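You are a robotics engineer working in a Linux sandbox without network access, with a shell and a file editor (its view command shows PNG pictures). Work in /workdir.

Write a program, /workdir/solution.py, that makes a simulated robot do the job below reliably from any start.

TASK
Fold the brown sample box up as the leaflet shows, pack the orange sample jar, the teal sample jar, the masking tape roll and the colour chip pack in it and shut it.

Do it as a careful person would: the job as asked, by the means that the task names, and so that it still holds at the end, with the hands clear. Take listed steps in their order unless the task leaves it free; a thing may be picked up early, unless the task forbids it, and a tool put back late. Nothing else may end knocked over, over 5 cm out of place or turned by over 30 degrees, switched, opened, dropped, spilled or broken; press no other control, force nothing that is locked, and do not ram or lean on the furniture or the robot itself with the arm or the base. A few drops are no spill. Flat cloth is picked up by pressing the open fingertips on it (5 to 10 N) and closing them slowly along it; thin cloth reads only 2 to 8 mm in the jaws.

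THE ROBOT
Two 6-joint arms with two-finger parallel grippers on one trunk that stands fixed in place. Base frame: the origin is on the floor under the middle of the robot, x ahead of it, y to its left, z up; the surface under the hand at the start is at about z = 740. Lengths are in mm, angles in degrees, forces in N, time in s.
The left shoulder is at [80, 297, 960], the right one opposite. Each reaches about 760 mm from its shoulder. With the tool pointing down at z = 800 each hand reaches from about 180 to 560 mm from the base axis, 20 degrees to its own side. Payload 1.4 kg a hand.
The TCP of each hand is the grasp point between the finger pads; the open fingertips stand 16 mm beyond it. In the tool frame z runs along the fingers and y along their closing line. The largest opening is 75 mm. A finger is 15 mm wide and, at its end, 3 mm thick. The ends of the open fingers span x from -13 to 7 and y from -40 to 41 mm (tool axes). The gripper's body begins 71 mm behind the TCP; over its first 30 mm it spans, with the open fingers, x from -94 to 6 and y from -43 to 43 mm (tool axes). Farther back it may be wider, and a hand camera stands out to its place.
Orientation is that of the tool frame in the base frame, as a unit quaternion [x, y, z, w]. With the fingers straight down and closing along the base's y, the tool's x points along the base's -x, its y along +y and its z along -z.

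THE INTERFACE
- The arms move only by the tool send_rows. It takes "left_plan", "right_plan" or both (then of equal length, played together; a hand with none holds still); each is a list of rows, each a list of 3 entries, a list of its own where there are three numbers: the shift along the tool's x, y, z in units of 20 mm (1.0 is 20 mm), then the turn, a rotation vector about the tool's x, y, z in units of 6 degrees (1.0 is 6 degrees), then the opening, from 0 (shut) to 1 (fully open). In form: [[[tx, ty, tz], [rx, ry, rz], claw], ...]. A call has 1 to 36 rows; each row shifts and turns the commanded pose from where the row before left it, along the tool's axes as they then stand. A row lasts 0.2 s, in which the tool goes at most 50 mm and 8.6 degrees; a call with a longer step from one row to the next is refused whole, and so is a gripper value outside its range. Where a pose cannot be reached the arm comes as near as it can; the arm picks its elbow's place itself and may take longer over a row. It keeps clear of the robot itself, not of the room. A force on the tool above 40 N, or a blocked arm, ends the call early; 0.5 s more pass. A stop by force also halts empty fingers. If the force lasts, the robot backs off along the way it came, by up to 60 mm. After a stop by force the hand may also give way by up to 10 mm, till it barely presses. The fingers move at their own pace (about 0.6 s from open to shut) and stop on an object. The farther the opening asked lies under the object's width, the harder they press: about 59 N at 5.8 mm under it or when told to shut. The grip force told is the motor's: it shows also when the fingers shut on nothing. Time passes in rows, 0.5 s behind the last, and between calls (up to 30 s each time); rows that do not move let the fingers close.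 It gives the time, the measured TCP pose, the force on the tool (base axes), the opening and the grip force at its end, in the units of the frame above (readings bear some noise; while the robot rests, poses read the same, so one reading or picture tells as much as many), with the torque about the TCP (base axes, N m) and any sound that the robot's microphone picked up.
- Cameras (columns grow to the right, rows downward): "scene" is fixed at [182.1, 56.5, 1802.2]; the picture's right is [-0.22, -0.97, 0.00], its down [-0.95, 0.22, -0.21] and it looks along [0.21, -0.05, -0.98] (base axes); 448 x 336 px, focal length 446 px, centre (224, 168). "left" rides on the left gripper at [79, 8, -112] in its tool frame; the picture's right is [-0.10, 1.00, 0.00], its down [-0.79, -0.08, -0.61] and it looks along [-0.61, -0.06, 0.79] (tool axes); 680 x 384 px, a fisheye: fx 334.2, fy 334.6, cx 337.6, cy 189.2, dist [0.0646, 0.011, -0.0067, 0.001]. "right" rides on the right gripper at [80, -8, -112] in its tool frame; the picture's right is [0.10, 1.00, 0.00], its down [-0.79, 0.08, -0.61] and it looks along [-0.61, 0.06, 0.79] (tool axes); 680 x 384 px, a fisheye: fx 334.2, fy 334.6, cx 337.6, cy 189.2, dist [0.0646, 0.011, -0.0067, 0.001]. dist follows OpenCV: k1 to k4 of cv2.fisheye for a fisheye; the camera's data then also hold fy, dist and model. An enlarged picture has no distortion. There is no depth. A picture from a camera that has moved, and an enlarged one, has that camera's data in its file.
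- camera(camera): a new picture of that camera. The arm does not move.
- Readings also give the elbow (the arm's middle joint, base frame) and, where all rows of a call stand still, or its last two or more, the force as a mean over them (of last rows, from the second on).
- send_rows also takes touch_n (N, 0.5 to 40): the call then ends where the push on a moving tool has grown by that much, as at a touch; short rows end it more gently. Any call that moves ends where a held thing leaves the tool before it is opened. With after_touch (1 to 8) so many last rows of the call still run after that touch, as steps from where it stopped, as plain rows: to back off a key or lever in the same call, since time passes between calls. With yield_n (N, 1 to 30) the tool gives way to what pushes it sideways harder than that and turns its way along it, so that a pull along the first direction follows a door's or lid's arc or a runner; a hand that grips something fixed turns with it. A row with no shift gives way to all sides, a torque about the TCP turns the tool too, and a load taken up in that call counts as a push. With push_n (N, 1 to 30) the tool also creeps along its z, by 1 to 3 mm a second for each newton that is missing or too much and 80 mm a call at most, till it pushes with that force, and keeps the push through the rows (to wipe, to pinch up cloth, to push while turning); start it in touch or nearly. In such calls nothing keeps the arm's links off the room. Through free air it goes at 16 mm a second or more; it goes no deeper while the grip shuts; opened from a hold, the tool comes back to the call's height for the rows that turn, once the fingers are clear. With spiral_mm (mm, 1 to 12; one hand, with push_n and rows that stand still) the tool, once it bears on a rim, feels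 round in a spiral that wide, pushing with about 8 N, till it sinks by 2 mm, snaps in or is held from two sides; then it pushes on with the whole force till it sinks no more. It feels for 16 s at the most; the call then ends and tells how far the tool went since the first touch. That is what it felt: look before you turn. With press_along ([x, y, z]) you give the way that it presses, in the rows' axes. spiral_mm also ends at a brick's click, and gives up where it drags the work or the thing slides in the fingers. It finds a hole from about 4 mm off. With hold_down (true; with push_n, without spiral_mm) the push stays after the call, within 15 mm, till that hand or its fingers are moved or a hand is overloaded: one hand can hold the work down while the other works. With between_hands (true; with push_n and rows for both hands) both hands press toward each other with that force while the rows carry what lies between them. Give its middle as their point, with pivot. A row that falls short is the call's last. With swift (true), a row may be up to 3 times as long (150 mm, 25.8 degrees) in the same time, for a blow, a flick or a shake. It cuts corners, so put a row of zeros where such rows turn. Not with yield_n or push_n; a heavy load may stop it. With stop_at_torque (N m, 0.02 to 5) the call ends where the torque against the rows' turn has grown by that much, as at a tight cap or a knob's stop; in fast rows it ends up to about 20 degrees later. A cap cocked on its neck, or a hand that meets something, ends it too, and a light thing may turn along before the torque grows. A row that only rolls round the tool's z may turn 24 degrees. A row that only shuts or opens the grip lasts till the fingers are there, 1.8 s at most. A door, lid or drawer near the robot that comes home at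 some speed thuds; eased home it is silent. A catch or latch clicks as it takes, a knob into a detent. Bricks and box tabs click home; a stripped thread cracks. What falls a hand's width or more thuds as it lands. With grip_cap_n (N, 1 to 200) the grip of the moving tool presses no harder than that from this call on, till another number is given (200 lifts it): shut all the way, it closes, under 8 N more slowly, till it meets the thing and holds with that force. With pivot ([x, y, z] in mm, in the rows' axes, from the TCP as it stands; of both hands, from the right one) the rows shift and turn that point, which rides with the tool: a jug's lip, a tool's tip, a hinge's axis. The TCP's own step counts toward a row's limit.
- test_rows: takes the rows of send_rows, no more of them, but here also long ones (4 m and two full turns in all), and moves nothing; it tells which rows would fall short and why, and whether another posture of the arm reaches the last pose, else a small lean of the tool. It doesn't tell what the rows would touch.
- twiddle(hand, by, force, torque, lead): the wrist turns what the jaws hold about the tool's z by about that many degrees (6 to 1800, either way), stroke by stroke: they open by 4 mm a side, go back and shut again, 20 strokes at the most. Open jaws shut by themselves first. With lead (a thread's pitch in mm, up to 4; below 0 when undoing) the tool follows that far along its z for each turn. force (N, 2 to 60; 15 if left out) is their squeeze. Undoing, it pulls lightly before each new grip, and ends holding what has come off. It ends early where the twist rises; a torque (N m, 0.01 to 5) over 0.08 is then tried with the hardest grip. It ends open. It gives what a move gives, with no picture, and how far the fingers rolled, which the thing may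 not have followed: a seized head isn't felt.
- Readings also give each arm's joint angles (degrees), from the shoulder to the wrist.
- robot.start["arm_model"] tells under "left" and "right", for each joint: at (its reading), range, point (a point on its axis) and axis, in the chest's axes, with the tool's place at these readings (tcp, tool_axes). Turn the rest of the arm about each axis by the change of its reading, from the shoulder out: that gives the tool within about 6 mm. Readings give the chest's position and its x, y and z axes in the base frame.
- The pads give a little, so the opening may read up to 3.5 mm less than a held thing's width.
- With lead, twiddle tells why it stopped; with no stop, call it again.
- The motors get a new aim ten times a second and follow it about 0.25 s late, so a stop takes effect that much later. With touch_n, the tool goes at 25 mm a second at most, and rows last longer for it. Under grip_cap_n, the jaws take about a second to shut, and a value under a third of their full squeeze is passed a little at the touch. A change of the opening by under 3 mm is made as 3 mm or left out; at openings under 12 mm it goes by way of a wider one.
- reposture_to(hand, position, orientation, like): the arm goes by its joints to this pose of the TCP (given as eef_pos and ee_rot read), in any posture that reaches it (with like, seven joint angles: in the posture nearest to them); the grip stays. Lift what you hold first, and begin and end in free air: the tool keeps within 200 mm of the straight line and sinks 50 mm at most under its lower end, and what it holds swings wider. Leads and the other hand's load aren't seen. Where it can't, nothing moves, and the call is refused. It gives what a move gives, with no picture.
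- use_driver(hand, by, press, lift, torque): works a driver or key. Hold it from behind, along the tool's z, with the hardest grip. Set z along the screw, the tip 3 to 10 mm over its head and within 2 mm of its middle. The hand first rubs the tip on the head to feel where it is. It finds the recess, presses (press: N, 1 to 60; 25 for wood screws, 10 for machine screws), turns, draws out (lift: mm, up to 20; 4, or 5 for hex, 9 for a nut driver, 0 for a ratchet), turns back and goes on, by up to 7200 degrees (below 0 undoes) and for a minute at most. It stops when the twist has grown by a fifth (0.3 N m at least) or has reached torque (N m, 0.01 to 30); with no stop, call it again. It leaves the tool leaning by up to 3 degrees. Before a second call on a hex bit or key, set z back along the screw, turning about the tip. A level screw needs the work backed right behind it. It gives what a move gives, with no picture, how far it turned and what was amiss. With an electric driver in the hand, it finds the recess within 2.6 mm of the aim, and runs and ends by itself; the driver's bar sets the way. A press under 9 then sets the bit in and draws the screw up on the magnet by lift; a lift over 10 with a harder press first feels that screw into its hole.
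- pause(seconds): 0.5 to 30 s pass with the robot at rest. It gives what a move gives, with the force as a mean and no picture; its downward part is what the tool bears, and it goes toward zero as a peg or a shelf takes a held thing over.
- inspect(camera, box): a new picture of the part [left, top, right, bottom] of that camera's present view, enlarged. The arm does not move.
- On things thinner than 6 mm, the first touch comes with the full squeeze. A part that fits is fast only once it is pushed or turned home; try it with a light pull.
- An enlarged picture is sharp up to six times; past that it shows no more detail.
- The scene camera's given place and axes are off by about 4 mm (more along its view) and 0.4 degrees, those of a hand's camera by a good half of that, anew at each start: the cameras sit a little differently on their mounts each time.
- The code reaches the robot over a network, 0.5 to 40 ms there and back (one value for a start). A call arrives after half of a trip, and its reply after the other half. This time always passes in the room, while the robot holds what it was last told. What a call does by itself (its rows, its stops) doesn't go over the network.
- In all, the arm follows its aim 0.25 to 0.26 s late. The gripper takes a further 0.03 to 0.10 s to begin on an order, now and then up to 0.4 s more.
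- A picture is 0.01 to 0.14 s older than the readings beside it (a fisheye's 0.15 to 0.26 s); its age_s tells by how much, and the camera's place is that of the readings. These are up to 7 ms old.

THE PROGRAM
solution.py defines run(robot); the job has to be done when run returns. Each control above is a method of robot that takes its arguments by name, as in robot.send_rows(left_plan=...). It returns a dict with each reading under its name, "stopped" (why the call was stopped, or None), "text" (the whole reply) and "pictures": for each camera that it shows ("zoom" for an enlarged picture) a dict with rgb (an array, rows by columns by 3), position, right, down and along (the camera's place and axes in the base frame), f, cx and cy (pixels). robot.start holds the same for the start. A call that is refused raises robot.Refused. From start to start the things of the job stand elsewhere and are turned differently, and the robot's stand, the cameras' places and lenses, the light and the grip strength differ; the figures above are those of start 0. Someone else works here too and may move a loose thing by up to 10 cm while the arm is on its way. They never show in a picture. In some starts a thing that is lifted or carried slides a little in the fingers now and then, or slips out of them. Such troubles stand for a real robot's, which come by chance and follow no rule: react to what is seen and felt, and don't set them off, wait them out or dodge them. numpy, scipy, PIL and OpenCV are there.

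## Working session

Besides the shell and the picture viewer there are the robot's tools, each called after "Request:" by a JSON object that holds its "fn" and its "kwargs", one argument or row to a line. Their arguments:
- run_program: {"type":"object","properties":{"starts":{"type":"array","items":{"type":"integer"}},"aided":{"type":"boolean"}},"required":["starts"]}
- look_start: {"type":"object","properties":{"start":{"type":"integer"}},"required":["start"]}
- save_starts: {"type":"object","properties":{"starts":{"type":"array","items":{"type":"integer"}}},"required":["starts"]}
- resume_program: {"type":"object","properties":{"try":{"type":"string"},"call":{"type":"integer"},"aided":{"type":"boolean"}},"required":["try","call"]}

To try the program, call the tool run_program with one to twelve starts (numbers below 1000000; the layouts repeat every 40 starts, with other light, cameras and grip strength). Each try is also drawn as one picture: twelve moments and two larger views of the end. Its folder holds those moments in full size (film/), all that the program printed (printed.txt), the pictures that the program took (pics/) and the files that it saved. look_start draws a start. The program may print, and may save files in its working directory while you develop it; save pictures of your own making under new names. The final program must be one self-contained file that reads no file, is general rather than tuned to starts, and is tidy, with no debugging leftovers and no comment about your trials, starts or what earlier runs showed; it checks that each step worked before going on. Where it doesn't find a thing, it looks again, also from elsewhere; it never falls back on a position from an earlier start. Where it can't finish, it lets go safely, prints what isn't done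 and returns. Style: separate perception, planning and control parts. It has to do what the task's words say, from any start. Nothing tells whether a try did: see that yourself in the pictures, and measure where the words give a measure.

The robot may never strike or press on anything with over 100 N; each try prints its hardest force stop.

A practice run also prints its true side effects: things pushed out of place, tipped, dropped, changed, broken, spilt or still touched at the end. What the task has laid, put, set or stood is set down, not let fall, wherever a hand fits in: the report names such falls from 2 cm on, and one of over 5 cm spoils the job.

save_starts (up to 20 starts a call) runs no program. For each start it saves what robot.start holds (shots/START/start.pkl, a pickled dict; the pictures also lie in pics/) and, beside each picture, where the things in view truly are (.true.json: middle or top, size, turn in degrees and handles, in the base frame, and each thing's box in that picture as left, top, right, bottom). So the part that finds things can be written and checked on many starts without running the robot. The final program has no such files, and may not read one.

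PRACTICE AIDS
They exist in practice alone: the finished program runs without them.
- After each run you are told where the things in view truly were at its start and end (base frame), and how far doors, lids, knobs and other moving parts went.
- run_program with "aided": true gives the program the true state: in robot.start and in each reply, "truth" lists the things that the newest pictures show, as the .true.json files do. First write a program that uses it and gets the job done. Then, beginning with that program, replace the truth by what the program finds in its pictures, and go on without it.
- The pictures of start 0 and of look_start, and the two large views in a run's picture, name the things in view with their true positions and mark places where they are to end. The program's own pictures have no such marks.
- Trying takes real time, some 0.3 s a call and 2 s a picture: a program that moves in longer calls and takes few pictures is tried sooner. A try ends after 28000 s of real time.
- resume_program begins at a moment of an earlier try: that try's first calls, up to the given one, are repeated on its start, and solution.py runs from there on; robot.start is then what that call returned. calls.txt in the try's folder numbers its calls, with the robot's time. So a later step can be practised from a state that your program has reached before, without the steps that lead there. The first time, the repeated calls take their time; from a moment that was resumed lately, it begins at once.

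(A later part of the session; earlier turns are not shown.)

```bash
cd /workdir && cat fin/e_planning.py
```

```text
# ---------------------------------------------------------------- planning: the hand's way through the room

PARK = {'left': pose([270, 450, 1000], rot(Y, -15) @ DOWN), 'right': pose([250, -520, 1020], rot(Y, -15) @ DOWN)}


def outward(hand, point):
    """Level direction from an arm's shoulder to a point."""
    return unit([point[0] - 60, point[1] - 300 * SIDE[hand], 0])


def leant(hand, T, lean):
    """The pose with its fingers pointing farther away from the shoulder, their tips kept."""
    tip = apply(T, [0, 0, TIP])
    return about(tip, np.cross(outward(hand, tip), Z), lean) @ T


def eased(hand, T):
    """The pose, leant as far as reaching it takes."""
    return next((leant(hand, T, lean) for lean in range(0, 50, 2) if solve_arm(hand, leant(hand, T, lean))[1] > 2), T)


def route(arm, box, T, jaws):
    """A move through free air to a pose, high enough to pass the box."""
    hand, A = arm.hand, arm.goal.T
    for clear in (90, 140, 190, 240, 290):
        up, over = (eased(hand, pose([*P[:2, 3], max(P[2, 3], TABLE + TIP + clear)], P[:3, :3])) for P in (A, T))
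        first, last = joints(hand, up), joints(hand, over)
        across = []
        for s in np.linspace(0, 1, int(abs(last - first).max() / 8) + 3)[1:]:
            across.append(chain(hand, (1 - s) * first + s * last))
            across[-1][2, 3] = max(across[-1][2, 3], (1 - s) * up[2, 3] + s * over[2, 3])
        if box.clearance(np.array([hand_points(P, OPEN) for P in across])) > 12:
            break
    steps = [Step(up, dwell=int(up[2, 3] > A[2, 3] + 5))] + [Step(P, jaws) for P in across]
    steps[-1].dwell = 1
    return Move(*steps, Step(eased(hand, T), dwell=1), stride=35, turn=8)


class Plan:
    """Moves of one hand that begin in free air, and some kept for later.

    `touches` are the panels that it is meant to meet, `outcome` the angles at which it should leave creases.
    """

    def __init__(self, hand, box, moves, touches=(), cost=0.0, outcome=(), things=(), later=()):
        self.hand, self.moves, self.later, self.cost = hand, moves, later, cost
        self.steps = [step for move in (*moves, *later) for step in move.steps]
        self.poses = np.array([step.T for step in self.steps])
        self.box, self.touches, self.outcome, self.things = box, touches, dict(outcome), things

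    def swept(self):
        """Points on the hand all along the moves."""
        points, width = [], OPEN
        for move in self.moves:
            for step in move.steps:
                width = width if step.jaws is None else step.jaws
                points.append(hand_points(step.T, width))
            width = width if move.jaws is None else move.jaws
        return np.concatenate(points)

    def shortfall(self):
        """How much nearer than is safe the hand comes to other panels and things."""
        return max(0, 3 - self.box.clearance(self.swept, self.touches), *(3 - thing.clearance(self.swept) for thing in self.things))

    def footprint(self):
        """Points round the part of the table that the hand comes down to."""
        low = np.r_[self.swept[self.swept[:, 2] < TABLE + 15], [self.box.at(0, 0)]]
        return low[np.unique([np.argmax(low @ [cos(way), sin(way), 0]) for way in range(0, 360, 45)])]

    def shift(self, D):
        self.box = self.box.changed(D @ self.box.B)
        for step in self.steps:
            step.T = D @ step.T

    def room(self, offset, shifts=np.eye(4)):
        """Room that the arm has along the plan, also if the box stood shifted. Where it presses, it aims well beyond."""
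        aims = self.poses.copy()
        for aim, step, q in zip(aims, self.steps, joints(self.hand, self.poses)):
            if np.linalg.norm(step.wrench[:3]) > 6:
                aim[:] = step.T @ inv(chain(self.hand, q)) @ chain(self.hand, q - offset + 1.15 * give(self.hand, q, step.wrench))
        shifts = shifts[..., None, :, :]
        return np.minimum(room(self.hand, shifts @ self.poses, offset), (body_clearance(shifts @ aims) - 8) / 2).min(-1)

    def rating(self, offset, shifts=np.eye(4)):
        free = self.room(offset, shifts)
        return np.where(free > 0, np.minimum(free, 12), 3 * free - 20) - self.cost - 2 * self.shortfall


def look_pose(arm, box, target, turn, heights):
    """A pose in which a hand's camera sees a point between the fingers, or None if there is none with that turn."""
    hand, mount, (yaw, pitch, roll) = arm.hand, arm.calibration.mount, turn
    for height, lean in itertools.product(heights, (0, 12, 24, 36, -12)):
        R = rot(Z, bearing(*outward(hand, target)[:2])) @ rot(Y, -lean) @ rot(Z, yaw) @ DOWN @ rot(X, roll) @ rot(Y, pitch)
        ray, eye = R @ [-sin(27), 0, cos(27)], R @ (mount[:3, 3] - TIP * Z)
        T = tip_pose(target - eye + ray * (TABLE + height + eye[2] - target[2]) / min(ray[2], -0.3), R)
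        if arm.room(T) > 6 and (T @ mount)[0, 3] > PLATFORM and box.clearance(hand_points(T, OPEN)) > 25:
            return T
    return None


def plan_looks(arm, box, other, loose=(), turns=None, heights=(100, 160, 220)):
    """Poses from which a hand's camera measures the box well, best first."""
    hand, view, prior = arm.hand, copy.copy(arm.view), foreknowledge(loose, ADRIFT if turns else LEVEL)
    poses = box.poses()
    middle = lambda name: apply(poses[name], [*np.mean(PANELS[name][3], 0), 0])
    targets = [middle(name) for name in ('base', 'back', loose[0] if loose else 'front')]
    weights = np.array([1, 1, 1, 3, 3, 3] + [0.5 * (name in loose) for name in HINGES])
    found = []
    for target, turn in itertools.product(targets, turns or itertools.product((-90, -45, 0, 45, 90), (-20, 0, 22), (0,))):
        T = look_pose(arm, box, target, turn, heights)
        if T is None or gap(T, other.goal.T)[0] < 260:
            continue
        view.T = T @ arm.calibration.mount
        J = Marks(view, box, every=3).jacobian()
        doubt = np.sqrt(weights @ np.diag(np.linalg.inv(2 * J.T @ J + prior)))
        found.append((doubt + 0.001 * abs(joints(hand, T) - joints(hand, arm.goal.T)).max(), T))
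    return [T for _, T in sorted(found, key=lambda entry: entry[0])]


def rate_places(box, table, tasks, arms, shifts):
    """How well the arms could do all of some tasks, each a list of plans, if the box were shifted in given ways."""
    rating = np.full(len(shifts), 12.0)
    for plans in tasks:
        low = moved(plans[0].footprint(), shifts)
        contacts = [step.contact for step in plans[0].steps if step.contact is not None and step.wrench[2] < -5]
        pressed = moved(np.array([box.at(0, 0), *contacts]), shifts)
        trespass = np.max([2 * (table.edge + 24 - pressed[..., 0].min(1)), 12 - abs(low[..., 0].min(1) - table.edge),
                           table.trespass(low), 45 - table.from_cloth(low).min(1)], 0).clip(0)
        rating = np.minimum(rating, np.max([plan.rating(arms[plan.hand].calibration.offset, shifts) for plan in plans], 0) - trespass / 2)
    return rating


def choose_place(box, table, now, soon, arms, turnable):
    """A better place for the box if the tasks to be done now call for one, with an eye to those that come soon."""
    def trespass(shifts):
        corners = box.corners()
        low = corners[corners[:, 2] < TABLE + 45]
        return np.max([table.edge + 3 - moved(corners[:4], shifts)[..., 0].min(1), table.right + 10 - moved(corners, shifts)[..., 1].min(1),
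                       table.trespass(moved(np.r_[low, (low + np.roll(low, 1, 0)) / 2], shifts))], 0).clip(0)

    now, stay = [list(plans) for plans in now], np.eye(4)[None]
    present = (rate_places(box, table, now, arms, stay) - trespass(stay) / 2)[0]
    if present > 7:
        return None
    turns = np.arange(-30, 31, 5) if turnable else box.place[2:]
    places = np.array(list(itertools.product(np.arange(300, 540, 10), np.arange(-340, -40, 10), turns)))
    shifts = np.array([box_pose(*place) for place in places]) @ inv(box.B)
    outside = trespass(shifts)
    places, shifts, outside = (column[outside < outside.min() + 10] for column in (places, shifts, outside))
    rating = rate_places(box, table, now, arms, shifts) - outside / 2
    outlook = rate_places(box, table, [list(plans) for plans in soon], arms, shifts).clip(-30, 9)
    change = abs(places - box.place)
    best = np.argmax(rating + 0.3 * outlook - change @ [0.01, 0.01, 0.03])
    return box_pose(*places[best]) if rating[best] > present + 3 and np.any(change[best] > [5, 5, 2]) else None


def plan_drag(box, B, hand='right'):
    """Both fingertips press on the blank and slide it over the table; that cannot turn it."""
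    shift, press = B[:3, 3] - box.B[:3, 3], 14
    slide = 0.62 * press * shift / (np.linalg.norm(shift) + 3)
    spots = ((0, 0), (-25, -25), (-25, 25)) if hand == 'right' else ((0, -10), (0, 40), (0, 110), (0, 165))
    for spot, yaw, lean in itertools.product(spots, (0, 90, 180, -90), (0, 20)):
        point = box.at(*spot, CARD / 2)
        R = box.B[:3, :3] @ rot(Z, yaw) @ DOWN
        R = max((R @ rot(Y, way * lean) for way in (1, -1)), key=lambda R: R[:, 2] @ outward(hand, point))
        first, last = tip_pose(point, R), tip_pose(point + shift, R)
        pushed = lambda T, force, dwell=0: Step(T, None, force - press * Z, apply(T, TIP * Z), dwell=dwell)
        yield Plan(hand, box, [
            Move(Step(pose(65 * Z) @ first, 60)),
            Move(pose(4 * Z) @ first, settle=2),
            Move(pushed(first, 0), lead=0),
            Move(pushed(first, slide), pushed(last, slide, 2), stride=12),
            Move(pushed(last, 0), last, pose(65 * Z) @ last)], list(PANELS), cost=lean / 5 + max(spot[1] - 25, 0) / 30)


def plan_lift_cloth(box, spot):
    """Pinches up a cloth that lies on the blank. The later moves lay it down again, a little farther from the blank."""
    for yaw, lean in itertools.product((0, 25, -25), (0, 12, 24, 32, 40)):
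        T = leant('right', tip_pose(spot, rot(Z, yaw + bearing(*outward('right', spot)[:2])) @ DOWN), lean)
        above = lambda height, aside=0: pose(height * Z + aside * box.B[:3, 0]) @ T
        yield Plan('right', box, [
            Move(Step(above(80), 50)), Move(above(6), stride=15, settle=2),
            Move(Step(T, None, -6 * Z, spot), lead=0, jaws=0, grip=GENTLE), Move(T, above(70), stride=12)],
            list(PANELS), lean / 6 + abs(yaw) / 25,
            later=[Move(above(50, 35), above(15, 35), stride=12, jaws=50), Move(above(90, 35), stride=15)])


def grasp_pose(box, name, point, camera, lean=0):
    """Hand that comes down the face of a standing panel to take it between the pads."""
    P = box.poses()[name]
    normal = P[:3, 2]
    return tip_pose(apply(P, [*point, 0]), axes(-Z + normal * normal[2], camera * np.cross(Z, normal)) @ rot(Y, lean))


def plan_carry(box, B, sides=('near', 'far'), tilt=88):
    """Takes a standing side between the pads, which keep it from leaning in, and slides and turns the box by it."""
    for side, v, camera, lean in itertools.product(sides, (0, -30, 35), (1, -1), (0, 15, -15)):
        if box.angles[side] > 60:
            T = grasp_pose(box.changed(**{side: min(box.angles[side], tilt)}), side, (124 if side == 'far' else -124, v), camera, lean)
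            way = [blend(box.B, B, s) @ inv(box.B) @ T for s in (0.25, 0.5, 0.75, 1)]
            yield Plan('right', box, [
                Move(Step(T @ pose(-45 * Z), 36)), Move(T, settle=2, jaws=0),
                Move(*way, stride=12, turn=3, settle=2), Move(way[-1], lead=0, jaws=36), Move(way[-1] @ pose(-45 * Z))],
                branch(side), abs(lean) / 5 + abs(v) / 30)


def plan_spread(box, side):
    return plan_carry(box, box.B, [side], 85)


# ---------------------------------------------------------------- planning: folds

class Section:
    """Finger poses in a cut across a level crease: a runs inward from it, roll leans the hand inward."""

    def __init__(self, box, name, along, camera, pitch=0):
        self.c, self.k = box.crease(name, along)
        self.n = np.cross(self.k, Z)
        _, point, axis, outline = PANELS[name]
        self.length = ((np.array(outline) - point) @ np.cross(Z, axis)[:2]).max()
        self.R = rot(self.n, pitch) @ axes(-Z, camera * self.k)
        self.inner = np.sign(self.R[:, 1] @ self.n)

    def spot(self, a, z=0.0):
        return self.c + a * self.n + (CARD / 2 + z) * Z

    def hand(self, tip, roll, width):
        """The pose with the inner fingertip at a point; for the outer one, give a negative width."""
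        return tip_pose(tip, rot(self.k, roll) @ self.R, self.inner * width / 2)

    def stand(self, a, roll, width, z=0.0):
        return self.hand(self.spot(a, z), roll, width)

    def on_panel(self, angle, radius, off=0.0):
        return self.c + rot(self.k, angle) @ (off * Z - radius * self.n)

    def edge(self, angle):
        return self.length * cos(angle), self.length * sin(angle)


def sections(box, name):
    """The cuts at which the right hand may take a panel, each with its cost."""
    along = -238 if 'wing' in name else 0 if name in ('near', 'far') else -15
    for camera, pitch in itertools.product((1, -1), (0, 10, -10)):
        yield Section(box, name, along, camera, pitch), abs(pitch) / 2


def pinch(cut, angle, roll, press, push, moment):
    """One fingertip sits in the crease, the other takes the panel's edge, and the hand rolls inward."""
    lean, flat = -2.8, angle < 8
    reach, height = cut.edge(angle)
    wide, width = min(OPEN, reach + 15), cut.edge(angle - lean)[0] - 4.5
    at = cut.spot(-10 if angle < 4 else 3)
    jaws = lambda r: width - 3.2 * flat * (int(r > 5) + int(r > 22))
    return width, [
        Move(Step(cut.stand(9, lean, wide, height + 22), wide)),
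        Move(cut.stand(9, lean, wide, 3), stride=12, settle=1.5),
        Move(Step(cut.stand(9, lean, wide), None, -19 * Z, at, dwell=1), lead=0, gauged=True),
        Move(Step(cut.stand(-1, lean, width + 2), None, -19 * Z + 0.6 * push * cut.n, at), lead=0, jaws=width, jerky=True),
        Move(*(Step(cut.stand(-2.5, r, width + 2), jaws(r), -press * Z + push * cut.n, cut.spot(-2.5), cut.k * moment * min(1, r / 23))
               for r in np.linspace(0, roll, 7)[1:]), turn=4, lead=0.7)]


PINCHES = ((24, 6.5), (26, 7), (21, 7), (24, 4))


def plan_crease(box, name, forces=PINCHES[0]):
    """Gives a flat panel its first bend, with given forces downward and inward."""
    for (cut, cost), roll in itertools.product(sections(box, name), (41, 35)):
        width, moves = pinch(cut, box.angles[name], roll, *forces, 350)
        moves[-1].wait = 4
        moves.append(Move(Step(cut.stand(-2.5, 0.7 * roll, width + 16), width + 16, -5 * Z, cut.spot(-2.5), dwell=2),
                          cut.stand(5.5, 0.5 * roll, width + 24, 12), Step(cut.stand(7, 0, OPEN, 50), OPEN), turn=4))
        yield Plan('right', box, moves, branch(name) + lineage(name)[1:2], cost + (41 - roll), {name: rest_angle(roll + 2)})


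def sprung_back(box, name, held):
< truncated lines 282-336 >
...), w, -press * Z, pin) for r, w in ((roll, last + 4), (30, 52), (25, 62), (18, OPEN))),
                          Step(cut.stand(a, 5, OPEN), OPEN, -10 * Z, pin), cut.stand(a, 3, OPEN, 5), cut.stand(a, 3, OPEN, 70)))
        yield Plan('right', box, moves, branch(name) + lineage(name)[1:2], cost + (41 - roll) / 2, sprung_back(box, name, held))


def plan_ear(box, name, held):
    """Clamps an ear from above and twists it round its crease, then sets its side upright again."""
    side, start, press = PANELS[name][0], box.angles[name], 7
    su, sv = np.sign(np.mean(PANELS[name][3], 0))
    c, k = box.crease(name)
    middle = box.at(su * 85, sv * 30)
    for camera, lean, ahead in itertools.product((1, -1), (0, 12, -12), (0, 10, 20)):
        T = grasp_pose(box, name, (su * 124, sv * 120), camera, lean)
        if T[:3, 0] @ (T[:3, 3] - c) > 0:
            T = grasp_pose(box, name, (su * 124, sv * 130), camera, lean)
        turned = lambda angle, tilt=min(box.angles[side], 87): box.carried(name, T, **{name: angle, side: tilt})
        first, rest = start + ahead, rest_angle(held)
        yield Plan('right', box, [
            Move(Step(turned(first, box.angles[side]) @ pose([0, 0, -40]), 36 + ahead)),
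            Move(turned(first, box.angles[side]), settle=1, jaws=0),
            Move(*(Step(turned(a), 0, -press * Z, middle, k * 90 * (a > first)) for a in np.linspace(first, held, 18)),
                 turn=8, wait=10),
            Move(*(Step(turned(a), 0, -press * Z * (a > rest + 5), middle) for a in np.linspace(held, rest, 6)[1:]), turn=8),
            Move(Step(turned(rest, 95), 0, -5 * Z, dwell=2), jaws=36),
            Move(turned(rest, 92) @ pose([0, 0, -45]))], [name, side], abs(lean) / 4 + ahead / 8, {name: rest - 2})


def plan_pin(box):
    """The shut right hand presses the base to the table."""
    spot = box.at(-20, -58, CARD / 2)
    for lean in (0, 12):
        R = box.B[:3, :3] @ rot(X, 10) @ rot(Y, -lean) @ DOWN
        yield Plan('right', box, [
            Move(Step(tip_pose(spot + 65 * Z, R), 0)),
            Move(tip_pose(spot + 3 * Z, R), settle=1.5),
            Move(Step(tip_pose(spot, R), 0, -25 * Z, spot), lead=0)], ['base'], lean / 4)


def plan_raise_front(box, least=76):
    """The left hand's lower finger slips under the tongue and swings it up about the front crease, in to a least radius."""
    for pitch in (10, 0, 20):
        cut = Section(box, 'front', 0, -1, pitch)

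        def under(a, z, inward=0, up=0):
            return Step(cut.hand(cut.spot(a, z), -45, -54), 54, inward * cut.n + up * Z, cut.spot(a, z))

        def arc(angle, force=4.5):
            radius = np.interp(angle, (5, 35), (96, least))
            return under(-radius * cos(angle), radius * sin(angle), force * sin(angle) + cos(angle), force * cos(angle))

        yield Plan('left', box, [
            Move(under(-122, 40)),
            Move(under(-122, 3), settle=1.5),
            Move(under(-97, 3, 1), stride=10),
            Move(*map(arc, (8, 16, 25, 35, 45, 55, 65, 75, 85, 95, 103)), stride=12, wait=8),
            Move(arc(85, 0), arc(70, 0), arc(55, 0), under(-95, 85), under(-115, 95), stride=15)],
            branch('front'), abs(pitch - 10) / 5, {'front': 50})


DOUBLED = {'front': 90, 'inner': 180, 'near': 90, 'far': 90, **dict.fromkeys(EARS[:2], 90)}


def astride(box, pitch, a, z, roll, width, inward=0, down=0):
    """A step of the left hand over the near end of the front wall, given by its inner fingertip."""
    cut = Section(box, 'front', 53 * sin(pitch) / cos(pitch) - 80, -1, pitch)
    return Step(cut.hand(cut.spot(a, z), roll, width), width, inward * cut.n - down * Z, cut.spot(a, z))


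def plan_roll_over(box):
    """The outer finger stands the front wall up while the inner one rolls its top and the inner wall over the ears.

    The hand ends on the base with the doubled wall between its pads. Its later moves loosen and renew that hold.
    """
    for pitch in (33, 28):
        at = functools.partial(astride, box, pitch)
        loosen, *holds = (Move(at(3.4 + width / 2, 8, 0, width, 0, 4), lead=0, wait=1) for width in (13.5, 9.2, 8.2, 10.2))
        yield Plan('left', box, [
            Move(at(-90, 120, -45, 56)), Move(at(-75, 68, -45, 56), settle=2),
            Move(at(-45, 68, -45, 56, 1), at(-5, 72, -45, 56, 2), at(35, 72, -45, 56, 3), stride=10),
            Move(at(34, 53, -30, 42, 3, 2), at(27, 40, -15, 30, 2, 2), at(20, 28, 0, 22, 1, 1), stride=8, turn=4),
            Move(at(11.5, 22, 0, 13, 0, 3), lead=0), Move(at(8, 22, 0, 9.2, 0, 5), lead=0, wait=1),
            Move(at(15, 22, 0, 18, 0, 8), lead=0), Move(at(15, 20, 0, 18, 0, 12), lead=0),
            loosen, holds[0]], branch('front') + ['base', 'near', *EARS[:2]], (33 - pitch) / 2, DOUBLED, later=[loosen, *holds])


def plan_lock(box):
    """The shut right hand comes round the left one onto the far end of the doubled wall.

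    Its later moves press ever harder, and the last one takes it back the way it came.
    """
    ridge = box.at(76, 83, 56)
    for roll, pitch in itertools.product((6, 14, 22), (0, 8, 14)):
        R = box.B[:3, :3] @ rot(X, roll) @ rot(Y, -pitch) @ rot(Z, -90) @ DOWN
        T, aside = tip_pose(ridge, R), tip_pose(box.at(85, -45, 100), R)
        ease, *presses = (Move(Step(T, 0, -force * Z, ridge), lead=0) for force in (10, 32, 35, 37))
        yield Plan('right', box, [Move(Step(aside, 0)), Move(pose(35 * Z) @ T), Move(pose(4 * Z) @ T, settle=1), ease],
                   branch('front') + ['far', *EARS[:2]], abs(roll - 14) / 8 + pitch / 4, later=[ease, *presses, Move(T, pose(35 * Z) @ T, aside)])


# ---------------------------------------------------------------- planning: the lid

AJAR = 27
SHUT = {'back': 88, 'lid': 93, 'flap': 86}
LID_SWINGS = [{'back': back, 'lid': lid, 'flap': 60} for back, lid in ((45, 10), (50, 30), (50, 50), (65, 55), (75, 65), (85, 75))]


def plan_hold(box):
    """The left hand clamps the front wall and keeps the box on the table."""
    for along, pitch in ((-52, 33), (-58, 27), (-40, 38)):
        cut = Section(box, 'front', along, -1, pitch)
        T = cut.hand(cut.spot(3.4, 25), 0, 0)
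        yield Plan('left', box, [Move(Step(T @ pose(-45 * Z), 40)), Move(T, settle=1.5, jaws=0),
                                 Move(Step(T, 0, -16 * Z), lead=0)], branch('front') + list(EARS[:2]), abs(pitch - 33) / 3)


def plan_lift_lid(box):
    """Takes the tuck flap between the pads and swings the back wall up by it, pulling so that the lid stays straight."""
    hinge = box.crease('back')[0]
    for camera, lean, top in itertools.product((1, -1), (0, 10, -10, 20, -20), (72, 66)):
        T = grasp_pose(box, 'flap', (-10, -326), camera, lean)

        def swung(angle, pull=3.5):
            P = box.carried('flap', T, back=angle, lid=box.angles['lid'] * (1 - angle / top / 2))
            return Step(P, None, pull * unit(P[:3, 3] - hinge))

        rest = rest_angle(top) - 5
        yield Plan('right', box, [
            Move(Step(T @ pose(-40 * Z), 36)), Move(T, settle=1.5, jaws=0),
            Move(*map(swung, np.linspace(box.angles['back'], top, 12)[1:]), wait=10),
            Move(*map(swung, np.linspace(top, rest, 5)[1:], (3, 2, 1, 0)), jaws=36), Move(swung(rest, 0).T @ pose(-40 * Z))],
            branch('back'), abs(lean) / 10 + (72 - top) / 3, {'back': rest - 7})


def plan_push_lid(box):
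    """The shut right hand pushes the lid from behind, ever nearer to its crease, till the back wall stands against the ears."""
    def behind(total, force=0, radius=None, off=0):
        P = box.changed(back=min(total, 90), lid=max(total - 90, 0)).poses()['lid']
        tip = apply(P, [0, -139.3 - (radius or np.interp(total, (50, 80), (135, 100))), -3.5 - off])
        tilt = np.interp(total, (70, 90, 110), (55, 50, 40))
        return Step(tip_pose(tip, box.B[:3, :3] @ rot(X, tilt) @ rot(Y, -pitch) @ DOWN), 0, force * P[:3, 2], tip)

    start = box.angles['back'] + box.angles['lid']
    for pitch in (20, 10, 30):
        yield Plan('right', box, [
            Move(behind(start - 3, 0, 215, 12)),
            Move(behind(start - 3, 0, 175, 4), behind(start), stride=15),
            Move(*(behind(total, 2.5) for total in np.linspace(start, 104, 7)[1:]), stride=15, wait=10),
            Move(*map(behind, (90, 70, 50)), behind(44, 0, 215, 12), stride=15)],
            branch('back'), abs(pitch - 20) / 5, {'back': 40})


def plan_backstop(box):
    """The left hand's lower fingertip stands on the table and its upper one keeps the box from sliding."""
    for pitch in (20, 10, 30):
        cut = Section(box, 'front', 0, -1, pitch)
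        foot = cut.spot(-50, -CARD)
        T = cut.hand(foot, -45, -60)
        yield Plan('left', box, [
            Move(Step(pose(40 * Z - 25 * cut.n) @ T, 60)), Move(pose(3 * Z) @ T, stride=12, settle=1.5),
            Move(Step(T, 60, -14 * Z, foot), lead=0)], branch('front'), abs(pitch - 20) / 5)


def corner(box, pitch, opening, push=1.0, back=0):
    """The open right hand astride the lid's crease: its upper tip on the lid, its lower one behind the back wall."""
    P, v = box.changed(back=90, lid=90 - opening).poses()['lid'], box.B[:3, 1]
    upper = apply(P, [0, -139.3 - 62, -CARD / 2])
    across = upper - box.at(0, -88.5, 40)
    R = (box.B[:3, :3] @ rot(X, min(bearing(across @ v, across[2]), 58))
         @ rot(Y, -pitch - np.interp(opening, (20, 70), (0, 10))) @ DOWN)
    return Step(tip_pose(upper - back * v, R, np.sign(R[:, 1] @ v) * (OPEN / 2 + 1)), OPEN, 6.1 * push * P[:3, 2], upper)


def plan_lower_lid(box):
    """Folds the lid down till the tuck flap hangs over the front wall.

    Its later moves steady the lid, dip the flap in ever harder, press the lid home and leave it, or else open it again.
    """
    behind = -86.6 - apply(inv(box.B) @ box.poses()['lid'], [[0, -139.3, 0], [0, -235, 0]])[:, 1].min()
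    away = pose(30 * Z - 15 * box.B[:3, 1])
    for pitch in (10, 20, 0):
        at = functools.partial(corner, box, pitch)
        low = at(90, 0, behind + 8)
        yield Plan('right', box, [
            Move(Step(low.T @ pose(-80 * Z), OPEN)), Move(low, stride=15),
            Move(*map(at, (90, 75, 60, 47, 36)), at(AJAR, 0.6), stride=10)],
            branch('back') + ['near', 'far', *EARS], abs(pitch - 10) / 5, later=[
                Move(at(AJAR, 0.6), settle=2),
                Move(at(18), at(10, 1.3), stride=5, wait=1), *(Move(at(10, push), wait=1) for push in (1.8, 2.3, 2.8, 3.3, 3.7, 4)),
                Move(at(5, 1.3), at(0, 1.5), stride=5, wait=10),
                Move(at(0, 0), away @ at(0).T, away @ away @ away @ at(0).T, stride=6),
                Move(*(at(opening, 0.5) for opening in (36, 47, 60, 75)), at(90, 0), at(90, 0, 60), stride=10)])


def plan_press_lid(box):
    """The shut right hand presses the lid home behind its tuck flap."""
    spot = apply(box.poses()['lid'], [0, -280, -CARD / 2])
    home = box.at(0, 54, 48)
    for yaw, lean in itertools.product((0, 90, -90), (0, 15)):
        R = leant('right', pose(spot, box.B[:3, :3] @ rot(Z, yaw) @ DOWN), lean)[:3, :3]
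        T = tip_pose(home, R)
        yield Plan('right', box, [Move(Step(tip_pose(spot + 60 * Z, R), 0)), Move(tip_pose(spot + 8 * Z, R)),
                                  Move(Step(T, 0, -7 * Z, home), stride=8, wait=5), Move(T, pose(70 * Z) @ T, stride=12)],
                   list(PANELS), lean / 5, SHUT)


def wedge(box, v, z, inward=0, down=0):
    """The shut left hand with its inner face upright before the tuck flap."""
    tip = box.at(0, v, z)
    return Step(Section(box, 'front', 0, -1, 20).hand(tip, -20, 0), 0, -inward * box.B[:3, 1] - down * Z, tip)


def plan_wedge(box):
    yield Plan('left', box, [Move(wedge(box, 125, 66)), Move(wedge(box, 76, 60, 4))], list(PANELS))


# ---------------------------------------------------------------- planning: packing

PITCHES = (0, 20, 26, 32, 38, -10)
GENTLE = 12


def grip_cost(hand, pitch):
    return max(pitch / 15, -pitch / 7) + 2 * (hand == 'right')


def grip_pose(thing, pitch):
    """The hand round a thing, closing across its width."""
    R = rot(Y, -pitch) @ DOWN
    return thing.T @ pose(13 * Z - R @ [-3, 0, TIP - 8], R)


def plan_pick(box, table, hand, thing, pitch, others):
    """Grips a thing, with the fingertips well away from the tray's rim. The later move lifts it."""
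    widest = min(thing.width + 32, OPEN)
    for wide, turn in itertools.product({widest, thing.width + 22}, range(0, 360, 20 if thing.round else 180)):
        T = grip_pose(thing.placed(thing.T @ pose(R=rot(Z, turn))), pitch)
        from_rim = abs(table.from_tray(apply(T, [[0, wide / 2, TIP], [0, -wide / 2, TIP]])) + 8).min()
        yield Plan(hand, box, [
            Move(Step(pose(60 * Z) @ T, wide)), Move(pose((thing.height + 2) * Z) @ T, stride=15, settle=2),
            Move(T, stride=15, settle=1.5, jaws=0, grip=GENTLE)],
            ['base'], grip_cost(hand, pitch) + max(14 - from_rim, 0) / 3 + (widest - wide) / 5, things=[table, *others],
            later=[Move(pose(60 * Z) @ T, stride=15)])


def set_down(thing, T):
    release = thing.width + 12
    return [Move(pose(75 * Z) @ T), Move(pose(3 * Z) @ T, stride=15, settle=1.5),
            Move(Step(T, None, -1.5 * Z), lead=0, jaws=release, grip=GENTLE), Move(Step(T, release), pose(75 * Z) @ T, stride=15)]


def plan_place(box, hand, thing, pitch, others):
    for turn in range(0, 360, 20):
        T = grip_pose(thing.placed(box.B @ pose([*thing.spot, CARD / 2], rot(Z, turn))), pitch)
        yield Plan(hand, box, set_down(thing, T), ['base'], grip_cost(hand, pitch), things=others)


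# ---------------------------------------------------------------- planning: what the arms will have to reach

def forecast_walls(box):
    up = box.changed(near=89, far=89)
    if box.angles['far'] < 60:
        return [plan_crease(box, 'far'), plan_stand(box.changed(far=18), 'far', 148)]
    return [plan_overfold(up.changed(near=78), 'near', 148), plan_crease(up, 'inner'), *forecast_ears(up)]


def forecast_ears(box):
    tasks = [plan_ear(box, ear, 146) for ear in EARS if box.angles[ear] < 80]
    return [plan_raise_front(box), *tasks] if box.angles['front'] < 80 else tasks


def forecast_front(box):
    return [plan_pin(box), plan_roll_over(box.changed(front=50)), plan_lock(box.changed(**DOUBLED))]


def forecast_wings(box):
    up = box.changed(**{'near wing': 88, 'far wing': 88})
    tasks = [plan_crease(up, 'flap'), plan_stand(up.changed(flap=18), 'flap', 100)]
    if box.angles['far wing'] < 80:
        tasks.append(plan_stand(box.changed(**{'far wing': 18}), 'far wing', 149))
    if box.angles['near wing'] < 80:
        tasks += [plan_crease(box, 'near wing'), plan_overfold(up.changed(**{'near wing': 78}), 'near wing', 149)]
    return tasks


def forecast_lid(box):
    return [plan_hold(box), plan_lift_lid(box), plan_push_lid(box.changed(back=35))]


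def forecast_closing(box):
    return [plan_backstop(box), plan_lower_lid(box), plan_wedge(box)]
```

```bash
cd /workdir && cat fin/f_job.py | sed -n 1,420p
```

```text
# ---------------------------------------------------------------- the job

ROUGH_TURNS = ((0, 0, 0), (55, 0, 20), (-55, 0, -20), (0, -25, 0), (0, 20, 0))
FINE_TURNS = ((0, 0, 35), (0, 0, -35), (90, 0, -30), (-90, 0, 30), (90, 15, 20), (-90, 15, -20), (20, -20, 0))
FRONT_EAR_TRIES = ((80, 146), (80, 146), (80, 149), (80, 152), (75, None))
BACK_EAR_TRIES = ((84.5, 147), (84.5, 150), (84, 153), (84, 155), (81, None))


class Job:
    def __init__(self, robot):
        self.rig = Rig(robot)
        self.arms = self.rig.arms
        self.box = self.table = None
        self.things = things_to_pack()

    # ------------------------------------------------------------ moving and looking

    def other(self, hand):
        return self.arms['left' if hand == 'right' else 'right']

    def go(self, hand, T, jaws=OPEN):
        """Takes a hand through free air to a pose; false if it was stopped on the way."""
        arm = self.arms[hand]
        self.rig.anchor(hand)
        try:
            self.rig.perform(hand, route(arm, self.box, T, None if arm.load else jaws))
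        except Stopped:
            self.withdraw(hand)
            return False
        self.rig.anchor(hand)
        return True

    def park(self, hand):
        if gap(self.arms[hand].goal.T, PARK[hand])[0] > 30:
            self.go(hand, PARK[hand])

    def withdraw(self, hand):
        """Stops pressing, lets go of the box and backs away."""
        arm = self.arms[hand]
        for aside in (0, 30, 30):
            T = arm.at
            with contextlib.suppress(Stopped):
                return self.rig.perform(hand, Move(T, lead=0, jaws=None if arm.load else min(arm.width + 20, OPEN)),
                                        Move(eased(hand, pose(30 * Z + aside * SIDE[hand] * Y) @ T @ pose(-40 * Z)), stride=15))
        raise Failure(f'the {hand} hand is caught')

    def rating(self, plan):
        return plan.rating(self.arms[plan.hand].calibration.offset)

    def best(self, plans):
        return max(plans, key=self.rating)

    def act(self, planner, *arguments, shares=(0.55, 0.47, 0.4)):
        """Carries out the best of a planner's plans, after a last look from where it begins, and gives it if that worked.

        `shares` are those of the box's marks that have to show in that look, try by try.
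        """
        for least in shares:
            plan = self.best(planner(self.box, *arguments))
            hand, arm = plan.hand, self.arms[plan.hand]
            if plan.room(arm.calibration.offset) < -2:
                raise Failure(f'the {hand} arm cannot reach the box where it lies')
            if plan.shortfall > 9:
                break
            if self.go(hand, plan.steps[0].T, plan.steps[0].jaws):
                fit = Sight(self.rig.look(hand)).align(self.box)
                if len(fit.found) < 20:
                    return self.carry_out(plan)
                if fit.share() > least:
                    plan.shift(fit.box.B @ inv(self.box.B))
                    return self.carry_out(plan)
            if least == shares[-1] or not self.observe(hand):
                break
        return None

    def carry_out(self, plan):
        try:
            self.rig.perform(plan.hand, *plan.moves)
        except Stopped:
            self.withdraw(plan.hand)
            return None
        self.box = self.box.changed(**plan.outcome)
        return plan

    def work(self, forecast, planner, *arguments):
        """Acts, after moving the box if it lies badly for that."""
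        self.make_room(lambda box: [planner(box, *arguments)], forecast)
        return self.act(planner, *arguments)

    def relocate(self, box):
        """Notes a new place of the box on the table, and so of the things that lie in it."""
        B = box_pose(*box.place)
        for thing in self.things:
            if thing.T is not None and thing.lies_in(self.box):
                thing.T = B @ inv(self.box.B) @ thing.T
        self.box = self.box.changed(B)

    def observe(self, hand, *loose, **ranges):
        """Measures the box's place and its loose creases; after a picture that is unclear or surprises, also from elsewhere.

        Only while the other hand holds the box may it stay unseen; then this gives false.
        """
        arm, used, earlier, seen, angles = self.arms[hand], [], [], [], {}
        held = self.other(hand).goal.wrench.any()
        loose = list(dict.fromkeys([*ranges, *loose]))
        way = lambda T: unit(apply(T, arm.calibration.mount[:3, 3]) - self.box.at(0, 0))
        for attempt in range(5):
            if attempt == 2 and not earlier and not held:
                self.overlook()
            looks = plan_looks(arm, self.box, self.other(hand), loose)
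            looks = [T for T in looks if all(way(T) @ way(U) < cos(25) for U in used)] or looks[attempt:]
            if not looks:
                break
            used.append(looks[0])
            self.go(hand, looks[0])
            sight = Sight(self.rig.look(hand))
            fit = sight.locate(self.box, loose, ranges, earlier, held)
            if fit.firm:
                steady = gap(fit.box.B, self.box.B)[1] < 5
                self.relocate(fit.box)
                earlier.append((sight, fit.box.B))
                seen.append([fit.box.angles[name] for name in ranges])
                clear = {name: fit.box.angles[name] for name in loose if fit.spread(name) < 3 and fit.share(name) > 0.5}
                expected = (all(abs(fit.box.angles[name] - self.box.angles[name]) < 10 for name in ranges)
                            and all(name in clear for name in list(ranges)[:1]))
                angles.update({name: clear[name] for name in clear if expected or len(earlier) > 1 or name not in ranges})
                if steady and (expected or all(name in angles for name in ranges)) or len(earlier) == 3:
                    break
        if not earlier and not held:
            raise Failure('the box could not be made out')
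        agreed = {name: np.median(values) for name, values in zip(ranges, zip(*seen)) if len(values) > 1 and np.ptp(values) < 8}
        self.box = self.box.changed(swings=(), **{**agreed, **angles})
        return bool(earlier)

    def overview(self):
        """The scene camera's picture with both hands out of the way."""
        for hand in SIDE:
            self.park(hand)
        return self.rig.look('scene')

    def overlook(self):
        """Finds the box anew with the scene camera."""
        sight = Sight(self.overview())
        self.relocate(sight.seek_place(sight.seek_place(self.box, 200, 50, 4), 15, 5, 1.5))

    def calibrate(self, hand, turns, doubt):
        """Looks at the flat blank with the wrist turned in several ways."""
        arm, views = self.arms[hand], []
        calibration = arm.calibration
        calibration.begin(self.box, doubt)
        for turn in turns:
            known = len(calibration.samples)
            for T in plan_looks(arm, self.box, self.other(hand), turns=[turn], heights=(100, 130) if known > 1 else (160,))[:1]:
                self.go(hand, T)
                views.append(self.rig.look(hand))
                if not known:
                    views[-1].balance(self.box)
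                sight = Sight(views[-1])
                fit = sight.locate_flat(self.box, known < 2)
                if fit.share() < 0.6:
                    fit = sight.locate_flat(self.box, known >= 2)
                if fit.share() > 0.6:
                    if known > 2 and gap(fit.box.B, self.box.B)[0] > 20:
                        calibration.begin(fit.box, 20)
                    self.box = calibration.add(views[-1], fit)
                    arm.goal = Step(arm.at)
        return calibration.revise(views)

    def make_room(self, now, soon=lambda box: []):
        """Moves the box, if need be, to where the arms can do all that one forecast lists, and much of another."""
        turnable = max(self.box.angles['near'], self.box.angles['far']) > 60
        for _ in range(3):
            B = choose_place(self.box, self.table, now(self.box), soon(self.box), self.arms, turnable)
            if B is None:
                return
            self.release('left')
            self.release('right', park=False)
            if self.act(plan_carry if turnable else plan_drag, B):
                self.relocate(Box(B))
            self.observe('right', 'near', 'far')

    def release(self, hand, park=True):
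        arm = self.arms[hand]
        if arm.at[2, 3] < TABLE + 75 or arm.goal.wrench.any():
            self.withdraw(hand)
        if park:
            self.park(hand)

    def let_go(self):
        for hand in (*SIDE, *SIDE):
            with contextlib.suppress(Failure):
                self.release(hand)

    # ------------------------------------------------------------ the steps

    def draw_out(self):
        """If much of the cloth lies on the blank, the right hand holds it up while the left one slides the blank from under it."""
        over = self.table.cloth[self.box.covers(self.table.cloth)]
        B = choose_place(self.box, self.table, forecast_walls(self.box), [], self.arms, False) if len(over) * GRID ** 2 > 4500 else None
        if B is None or self.rating(self.best(plan_drag(self.box, B, 'left'))) < 0:
            return
        self.calibrate('left', ROUGH_TURNS, 2)
        self.park('left')
        for spot in over[np.argsort(np.linalg.norm(over - over.mean(0), axis=1))[[0, len(over) // 8, len(over) // 4]]]:
            lift = self.best(plan_lift_cloth(self.box, np.r_[spot, TABLE + CARD]))
            if self.go('right', lift.steps[0].T, lift.steps[0].jaws) and self.carry_out(lift) and self.arms['right'].width > 1:
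                try:
                    if self.act(plan_drag, B, 'left'):
                        self.relocate(Box(B))
                    self.park('left')
                finally:
                    self.rig.perform('right', *lift.later)
                return self.observe('right')

    def survey(self):
        self.box = find_blank(self.rig.scene)
        self.park('left')
        views = self.calibrate('right', ROUGH_TURNS, 12)
        if len(self.arms['right'].calibration.samples) < 3:
            self.box = find_blank(self.overview())
            views += self.calibrate('right', ROUGH_TURNS, 12)
        scene = self.overview()
        scene.balance(self.box)
        self.rig.scene.cast = scene.cast
        self.table = Table(views + [self.rig.scene, scene])
        self.draw_out()
        self.make_room(forecast_walls, lambda box: [plan_crease(box, 'near')])
        self.calibrate('right', FINE_TURNS, 5)
        self.table = Table(self.arms['right'].calibration.revise(views) + [self.rig.scene, scene])
        self.park('right')
        self.calibrate('left', ROUGH_TURNS + FINE_TURNS[:4], 2)
        self.park('left')
        if min(len(arm.calibration.samples) for arm in self.arms.values()) < 4:
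            raise Failure('the blank could not be made out')
        self.observe('right')

    def stand(self, forecast, name, least, held):
        """Folds a panel that lies on the table until it rests at an angle."""
        pinches = itertools.cycle(PINCHES)
        for _ in range(10):
            angle = self.box.angles[name]
            if angle >= least:
                return
            if angle < 12:
                self.work(forecast, plan_crease, name, next(pinches))
            elif angle < 45 or held < 135:
                self.work(forecast, plan_stand, name, held)
            elif self.work(forecast, plan_overfold, name, held):
                held, least = held + 6, least - 1.5
            self.observe('right', *branch(name), **{name: (-4, 112)})
        if self.box.angles[name] < least - 4:
            raise Failure(f'the {name} panel would not stay up')

    def fold_sides(self):
        for side in ('far', 'near'):
            self.stand(forecast_walls, side, 86, 148)

    def fold_ear(self, ear):
        """A back ear has to rest well in: if it juts out over the back wall's crease, it blocks that wall."""
        for least, held in BACK_EAR_TRIES if 'back' in ear else FRONT_EAR_TRIES:
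            self.observe('right', *branch(PANELS[ear][0]), **{ear: (-44, 120)})
            if self.box.angles[ear] >= least:
                return
            if held:
                self.work(forecast_ears, plan_ear, ear, held)
        raise Failure(f'the {ear} would not stay in')

    def fold_ears(self):
        self.stand(forecast_ears, 'inner', 12, 43)
        for ear in EARS:
            self.fold_ear(ear)

    def pinned(self, planner, *arguments):
        """The left hand acts while the right one holds the box down."""
        self.park('right')
        self.observe('left')
        self.park('left')
        return self.act(plan_pin) and self.act(planner, *arguments)

    def press_home(self, held):
        """The right hand presses the doubled wall down. If the left one holds it, that lets it slide into the slots."""
        self.release('right', park=False)
        lock = self.act(plan_lock, shares=(0.5,))
        if not lock:
            return
        with contextlib.suppress(Stopped):
            for index in range(1, 4):
                if held:
                    self.rig.perform('left', held.later[index])
                self.rig.perform('right', lock.later[index])
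                if held:
                    self.rig.perform('left', held.later[0])
                if self.rig.clicks >= 2:
                    break
                self.rig.perform('right', lock.later[0])
            self.rig.perform('right', lock.later[-1])

    def fold_front(self):
        """Raises the front wall, rolls it over the ears and presses it till both of its tabs have clicked."""
        for radius in (76, 68, 84, 72, 80, 64, 76):
            if self.box.angles['front'] < 38:
                self.make_room(lambda box: [plan_pin(box), plan_raise_front(box)], forecast_front)
                self.pinned(plan_raise_front, radius)
            elif self.box.angles['front'] < 80 or self.box.angles['inner'] < 150:
                self.make_room(forecast_front)
                held = self.pinned(plan_roll_over)
                if held:
                    self.press_home(held)
            else:
                self.make_room(lambda box: [plan_lock(box)])
                self.press_home(None)
            self.release('right', park=False)
            self.release('left')
            if self.rig.clicks >= 2:
                self.box = self.box.changed(**DOUBLED)
                return self.observe('right')
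            self.observe('right', *EARS[:2], front=(0, 68), inner=(0, 136))
        raise Failure('the front wall did not lock')

    def fold_wings(self):
        for wing in ('far wing', 'near wing'):
            self.stand(forecast_wings, wing, 86.5, 149)

    def fold_flap(self):
        self.stand(forecast_wings, 'flap', 48, 100)

    def raise_lid(self):
        """Creases the back wall up to the ears; till the lid is shut, it springs half way back."""
        for _ in range(4):
            self.make_room(forecast_lid)
            self.park('right')
            self.observe('left')
            if self.act(plan_hold) and self.arms['left'].width > 4:
                self.observe('right', 'lid', 'flap', 'back')
                if self.box.angles['back'] < 20:
                    self.act(plan_lift_lid)
                    self.observe('right', 'flap', back=(0, 70), lid=(-5, 40))
                if self.box.angles['back'] > max(15, self.box.angles['lid'] - 3):
                    self.act(plan_push_lid)
            self.release('left')
            self.observe('right', 'flap', back=(0, 80), lid=(-5, 40))
            if self.box.angles['back'] > 33:
                return
            if self.box.angles['back'] < 21:
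                for ear in EARS[2:]:
                    self.fold_ear(ear)
        raise Failure('the back wall would not stay up')

    def notice(self, hand, things, middle, reach):
        """Takes a picture from where a hand is, notes where it shows things, and gives those."""
        view, seen = self.rig.look(hand), []
        for thing in things:
            merit, T = seek_thing(view, thing, self.box, middle, reach)
            if merit > 0.55:
                thing.T = T
                seen.append(thing)
        return seen

    def find(self, thing):
        """Looks for a thing where it was last, on the tray, in the box, and where the scene camera suggests."""
        tray = np.r_[self.table.tray.mean(0), TABLE]
        places = [tray, self.box.at(0, 0)] if thing.T is None else [thing.T[:3, 3], tray, self.box.at(0, 0)]
        for yaw in (0, 70, -70):
            for place in places:
                poses = ((hand, look_pose(arm, self.box, place, (yaw, 0, 0), (150, 100, 200))) for hand, arm in self.arms.items())
                for hand, T in itertools.islice(((hand, T) for hand, T in poses if T is not None), 1):
                    self.park(self.other(hand).hand)
                    self.go(hand, T)
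                    if thing in self.notice(hand, [each for each in self.things if each is thing or each.T is None], place, 160):
                        return
            places = [seek_thing(self.overview(), thing, self.box, (tray + self.box.at(0, 0)) / 2, 330)[1][:3, 3], *places[:3]]
        raise Failure(f'the {thing.name} was not found')

    def grips(self, thing):
        """The best plan to pick a thing up for each hand and pitch."""
        others = [other for other in self.things if other is not thing]
        return {(hand, pitch): self.best(plan_pick(self.box, self.table, hand, thing, pitch, others))
                for hand in SIDE for pitch in PITCHES}

    def forecast_packing(self, box, things):
        for thing in things:
            ratings = {grip: self.rating(plan) for grip, plan in self.grips(thing).items()}
            yield [plan for (hand, pitch), rating in ratings.items() if rating >= min(3, max(ratings.values()))
                   for plan in plan_place(box, hand, thing, pitch, ())]

    def transfer(self, thing):
        """Picks a thing up, unless it is no longer where it was, and sets it down in the box; true if it is still in sight."""
        others, grips, seen = [other for other in self.things if other is not thing], self.grips(thing), thing.T
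        placing = lambda hand, pitch: self.best(plan_place(self.box, hand, thing, pitch, others))
        hand, pitch = max(grips, key=lambda grip: min(self.rating(grips[grip]), self.rating(placing(*grip))))
        arm, plan = self.arms[hand], grips[hand, pitch]
        self.park(self.other(hand).hand)
        if not (self.go(hand, plan.steps[0].T, plan.steps[0].jaws) and self.notice(hand, [thing], seen[:3, 3], 50)):
            return False
        plan.shift(thing.T @ inv(seen))
        if max(gap(seen, thing.T)) > 25 or plan.room(arm.calibration.offset) < -4:
            return True
        if not self.carry_out(plan):
            return False
        if not EMPTY < arm.width < thing.width + 1.5:
            self.withdraw(hand)
            return False
        arm.load, thing.fell = thing, False
        try:
            self.rig.perform(hand, *plan.later)
            for _ in range(3):
                placed = arm.load and self.act(plan_place, hand, thing, pitch, others)
                if placed:
                    self.relocate(placed.box)
        except (Dropped, Stopped):
            pass
        finally:
            if arm.load:
                self.go(hand, plan.steps[0].T)
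                self.rig.perform(hand, *set_down(thing, plan.steps[2].T)[1:])
        thing.T = pose([*apply(arm.at, TIP * Z)[:2], TABLE + CARD])
        return bool(self.notice(hand, [thing], thing.T[:3, 3], 60))
```

```bash
cd /workdir && cat tmp/seq.py; cat runs/099_start224/printed.txt; ls runs/099_start224 runs/099_start224/film; sed -n 355,420p fin/c_vision.py
```

```text
exec(open('/workdir/tools/f.py').read())
new=open('/workdir/fin/e_planning.py').read(); old=open('/workdir/fin_099/e_planning.py').read()
for k in sys.argv[1:]:
    d='/workdir/runs/'+k
    job=thaw(pickle.load(open(sorted(glob.glob(d+'/ck_*.pkl'),key=lambda f:float(f.split('ck_')[1].split('_')[0]))[0],'rb'))[0],None,{})
    views=thaw(pickle.load(open(d+'/table.pkl','rb')),None,{}); job.box.__dict__.setdefault('swings',())
    table=Table(job.arms['right'].calibration.revise(views[:-2])+views[-2:])
    print(k,'edge',job.table.edge,table.edge,'tray',table.tray.mean(0)-job.table.tray.mean(0))
    for src in (old,new):
        exec(src); box=job.box; out='  '
        seq=[('c',forecast_walls,plan_crease,('far',),{'far':20}),('s',forecast_walls,plan_stand,('far',148),{'far':88}),('c',forecast_walls,plan_crease,('near',),{'near':20}),('s',forecast_walls,plan_stand,('near',148),{'near':78}),('o',forecast_walls,plan_overfold,('near',148),{'near':88}),('i',forecast_ears,plan_crease,('inner',),{'inner':19})]
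        seq+=[('E',forecast_ears,plan_ear,(e,146),{e:87}) for e in EARS]+[('F',forecast_front,None,(),DOUBLED)]
        seq+=[(n,forecast_wings,p,a,r) for n,p,a,r in [('c',plan_crease,('far wing',),{'far wing':20}),('s',plan_stand,('far wing',149),{'far wing':88}),('c',plan_crease,('near wing',),{'near wing':20}),('s',plan_stand,('near wing',149),{'near wing':78}),('o',plan_overfold,('near wing',149),{'near wing':88})]]
        for n,fc,planner,args,res in seq:
            now=[list(planner(box,*args))] if planner else [list(x) for x in fc(box)]
            B=choose_place(box,table,now,fc(box) if planner else [],job.arms,box.angles['far']>60)
            if B is not None: box=box.changed(B); out+=' >[%d %d %d]'%tuple(np.round(box.place))
            out+=' %s%.0f'%(n,rate_places(box,table,now,job.arms,np.eye(4)[None])[0])
            if n=='E' and 'near' in args[0]: out+='(%d/%d)'%(box.at(-91.5,84)[0]-table.edge,box.at(-91.5,-84)[0]-table.edge)
            box=box.changed(**res)
        print(out,flush=True)
Stopped because the box could not be made out. Not done: folding the ears in, locking the front wall, folding the wings, folding the tuck flap, raising the back wall, packing the things, shutting the lid.
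runs/099_start224:
calls.txt
film
film.png
pics
printed.txt
solution.py

runs/099_start224/film:
00_0s.png
01_25s.png
02_60s.png
03_94s.png
04_126s.png
05_163s.png
06_239s.png
07_310s.png
08_400s.png
09_497s.png
10_685s.png
11_760s.png
def largest_patch(mask):
    labels, count = ndimage.label(mask)
    return labels == 1 + np.argmax(np.bincount(labels.ravel(), minlength=2)[1:]) if count else mask


class Table:
    """The free part of the table: bounded by its front edge, the right edge of the mat, the tray and the yellow cloth.

    The front edge goes by the hand's camera, which also measures the box, as far as that has seen it.
    """

    def __init__(self, views):
        green = green_by_hand = blue = False
        votes = 0
        for view in views:
            red, yellow, light = view.chroma()
            steep = np.hypot(MAP_X[:, None] - view.eye[0], MAP_Y - view.eye[1]) < 2.2 * (view.eye[2] - TABLE)
            mat = steep & (top_map(view, (red < -0.22) & (yellow > 0.08) & (yellow < 0.5) & (light > 3.3)) > 0.5)
            green, green_by_hand = green | mat, green_by_hand | mat & (view.dist is not None)
            blue |= steep & (top_map(view, (red < -0.22) & (yellow < -0.25) & (light > 3.0), TABLE + 8) > 0.5)
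            votes += steep * top_map(view, 2.0 * ((yellow > 0.68) & (red < 0.45) & (light > 3.0)) - 1, TABLE + 10)
        green, green_by_hand, blue, cloth = (ndimage.binary_opening(mask, np.ones((3, 3)))
                                             for mask in (green, green_by_hand, blue, votes > 0.5))
        self.cloth = np.argwhere(cloth) * GRID + [MAP_X[0], MAP_Y[0]]
        rows, columns = np.flatnonzero(green.sum(1) * GRID > 70), np.flatnonzero(green.sum(0) * GRID > 70)
        i, j = np.nonzero(largest_patch(ndimage.binary_closing(blue, np.ones((5, 5)))))
        if min(len(rows), len(columns)) * GRID < 200 or len(i) * GRID ** 2 < 12000:
            raise Failure('the mat or the tray was not found')
        self.edge = MAP_X[green_by_hand.sum(1) * GRID > 70].min(initial=MAP_X[rows[0]] + 20) - 30
        self.right = MAP_Y[columns[0]]
        self.tray = cv2.boxPoints(cv2.minAreaRect(np.float32(np.c_[MAP_X[i], MAP_Y[j]]))).astype(float)

    def from_tray(self, points):
        normals, offsets = panel_planes(self.tray)
        return (points[..., :2] @ normals[:4, :2].T - offsets[:4]).max(-1)

    def from_cloth(self, points):
        return KDTree(self.cloth).query(points[..., :2])[0]

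    def trespass(self, points):
        """How far sets of points reach beyond the free part, at the back or toward the tray."""
        return np.maximum(points[..., 0] - self.edge - 380, 28 - self.from_tray(points)).max(-1)

    def clearance(self, points):
        """About how far the nearest of some points is from what lies to the left of the tray."""
        return np.maximum(self.tray[:, 1].max() + 12 - points[:, 1], points[:, 2] - TABLE - 68).min()


PAINTS = {'orange': (0.62, 0.9, 0.17, 0.4), 'teal': (-0.95, 0.0, 0.35, 0.14), 'cream': (0.1, 0.32, 0.08, 0.13),
          'yellow': (0.15, 1.3, 0.16, 0.45), 'pink': (0.42, -0.13, 0.16, 0.16)}


def paint_map(paint, red, yellow, light):
    """How much a map shows of a paint on a top face, which is brighter than the sides next to it, however vivid it is."""
    usual_red, usual_yellow, red_range, yellow_range = PAINTS[paint]
    like = ramp(np.hypot((red.clip(-1, 0.68) - usual_red) / red_range, (yellow.clip(-1, 1.15) - usual_yellow) / yellow_range), 2, 1)
    brightest = ndimage.maximum_filter(blur(light * (like > 0.5), 1.5), 31)
    return like * ramp(light - brightest, -0.4, -0.15)


def pattern_kernel(thing, paint, turn, step, foot):
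    """Weights with which one paint counts around the middle of a thing's top; its side, down to the foot, is left out."""
    x, y = np.mgrid[-24:25, -24:25] * step
    a, b, r, kernel = x * cos(turn) + y * sin(turn), y * cos(turn) - x * sin(turn), np.hypot(x, y), 0
    down = np.clip((x * foot[0] + y * foot[1]) / (foot @ foot + 1e-9), 0, 1)
    side = (np.hypot(x - down * foot[0], y - down * foot[1]) < thing.width / 2) & (r > thing.width / 2)
```

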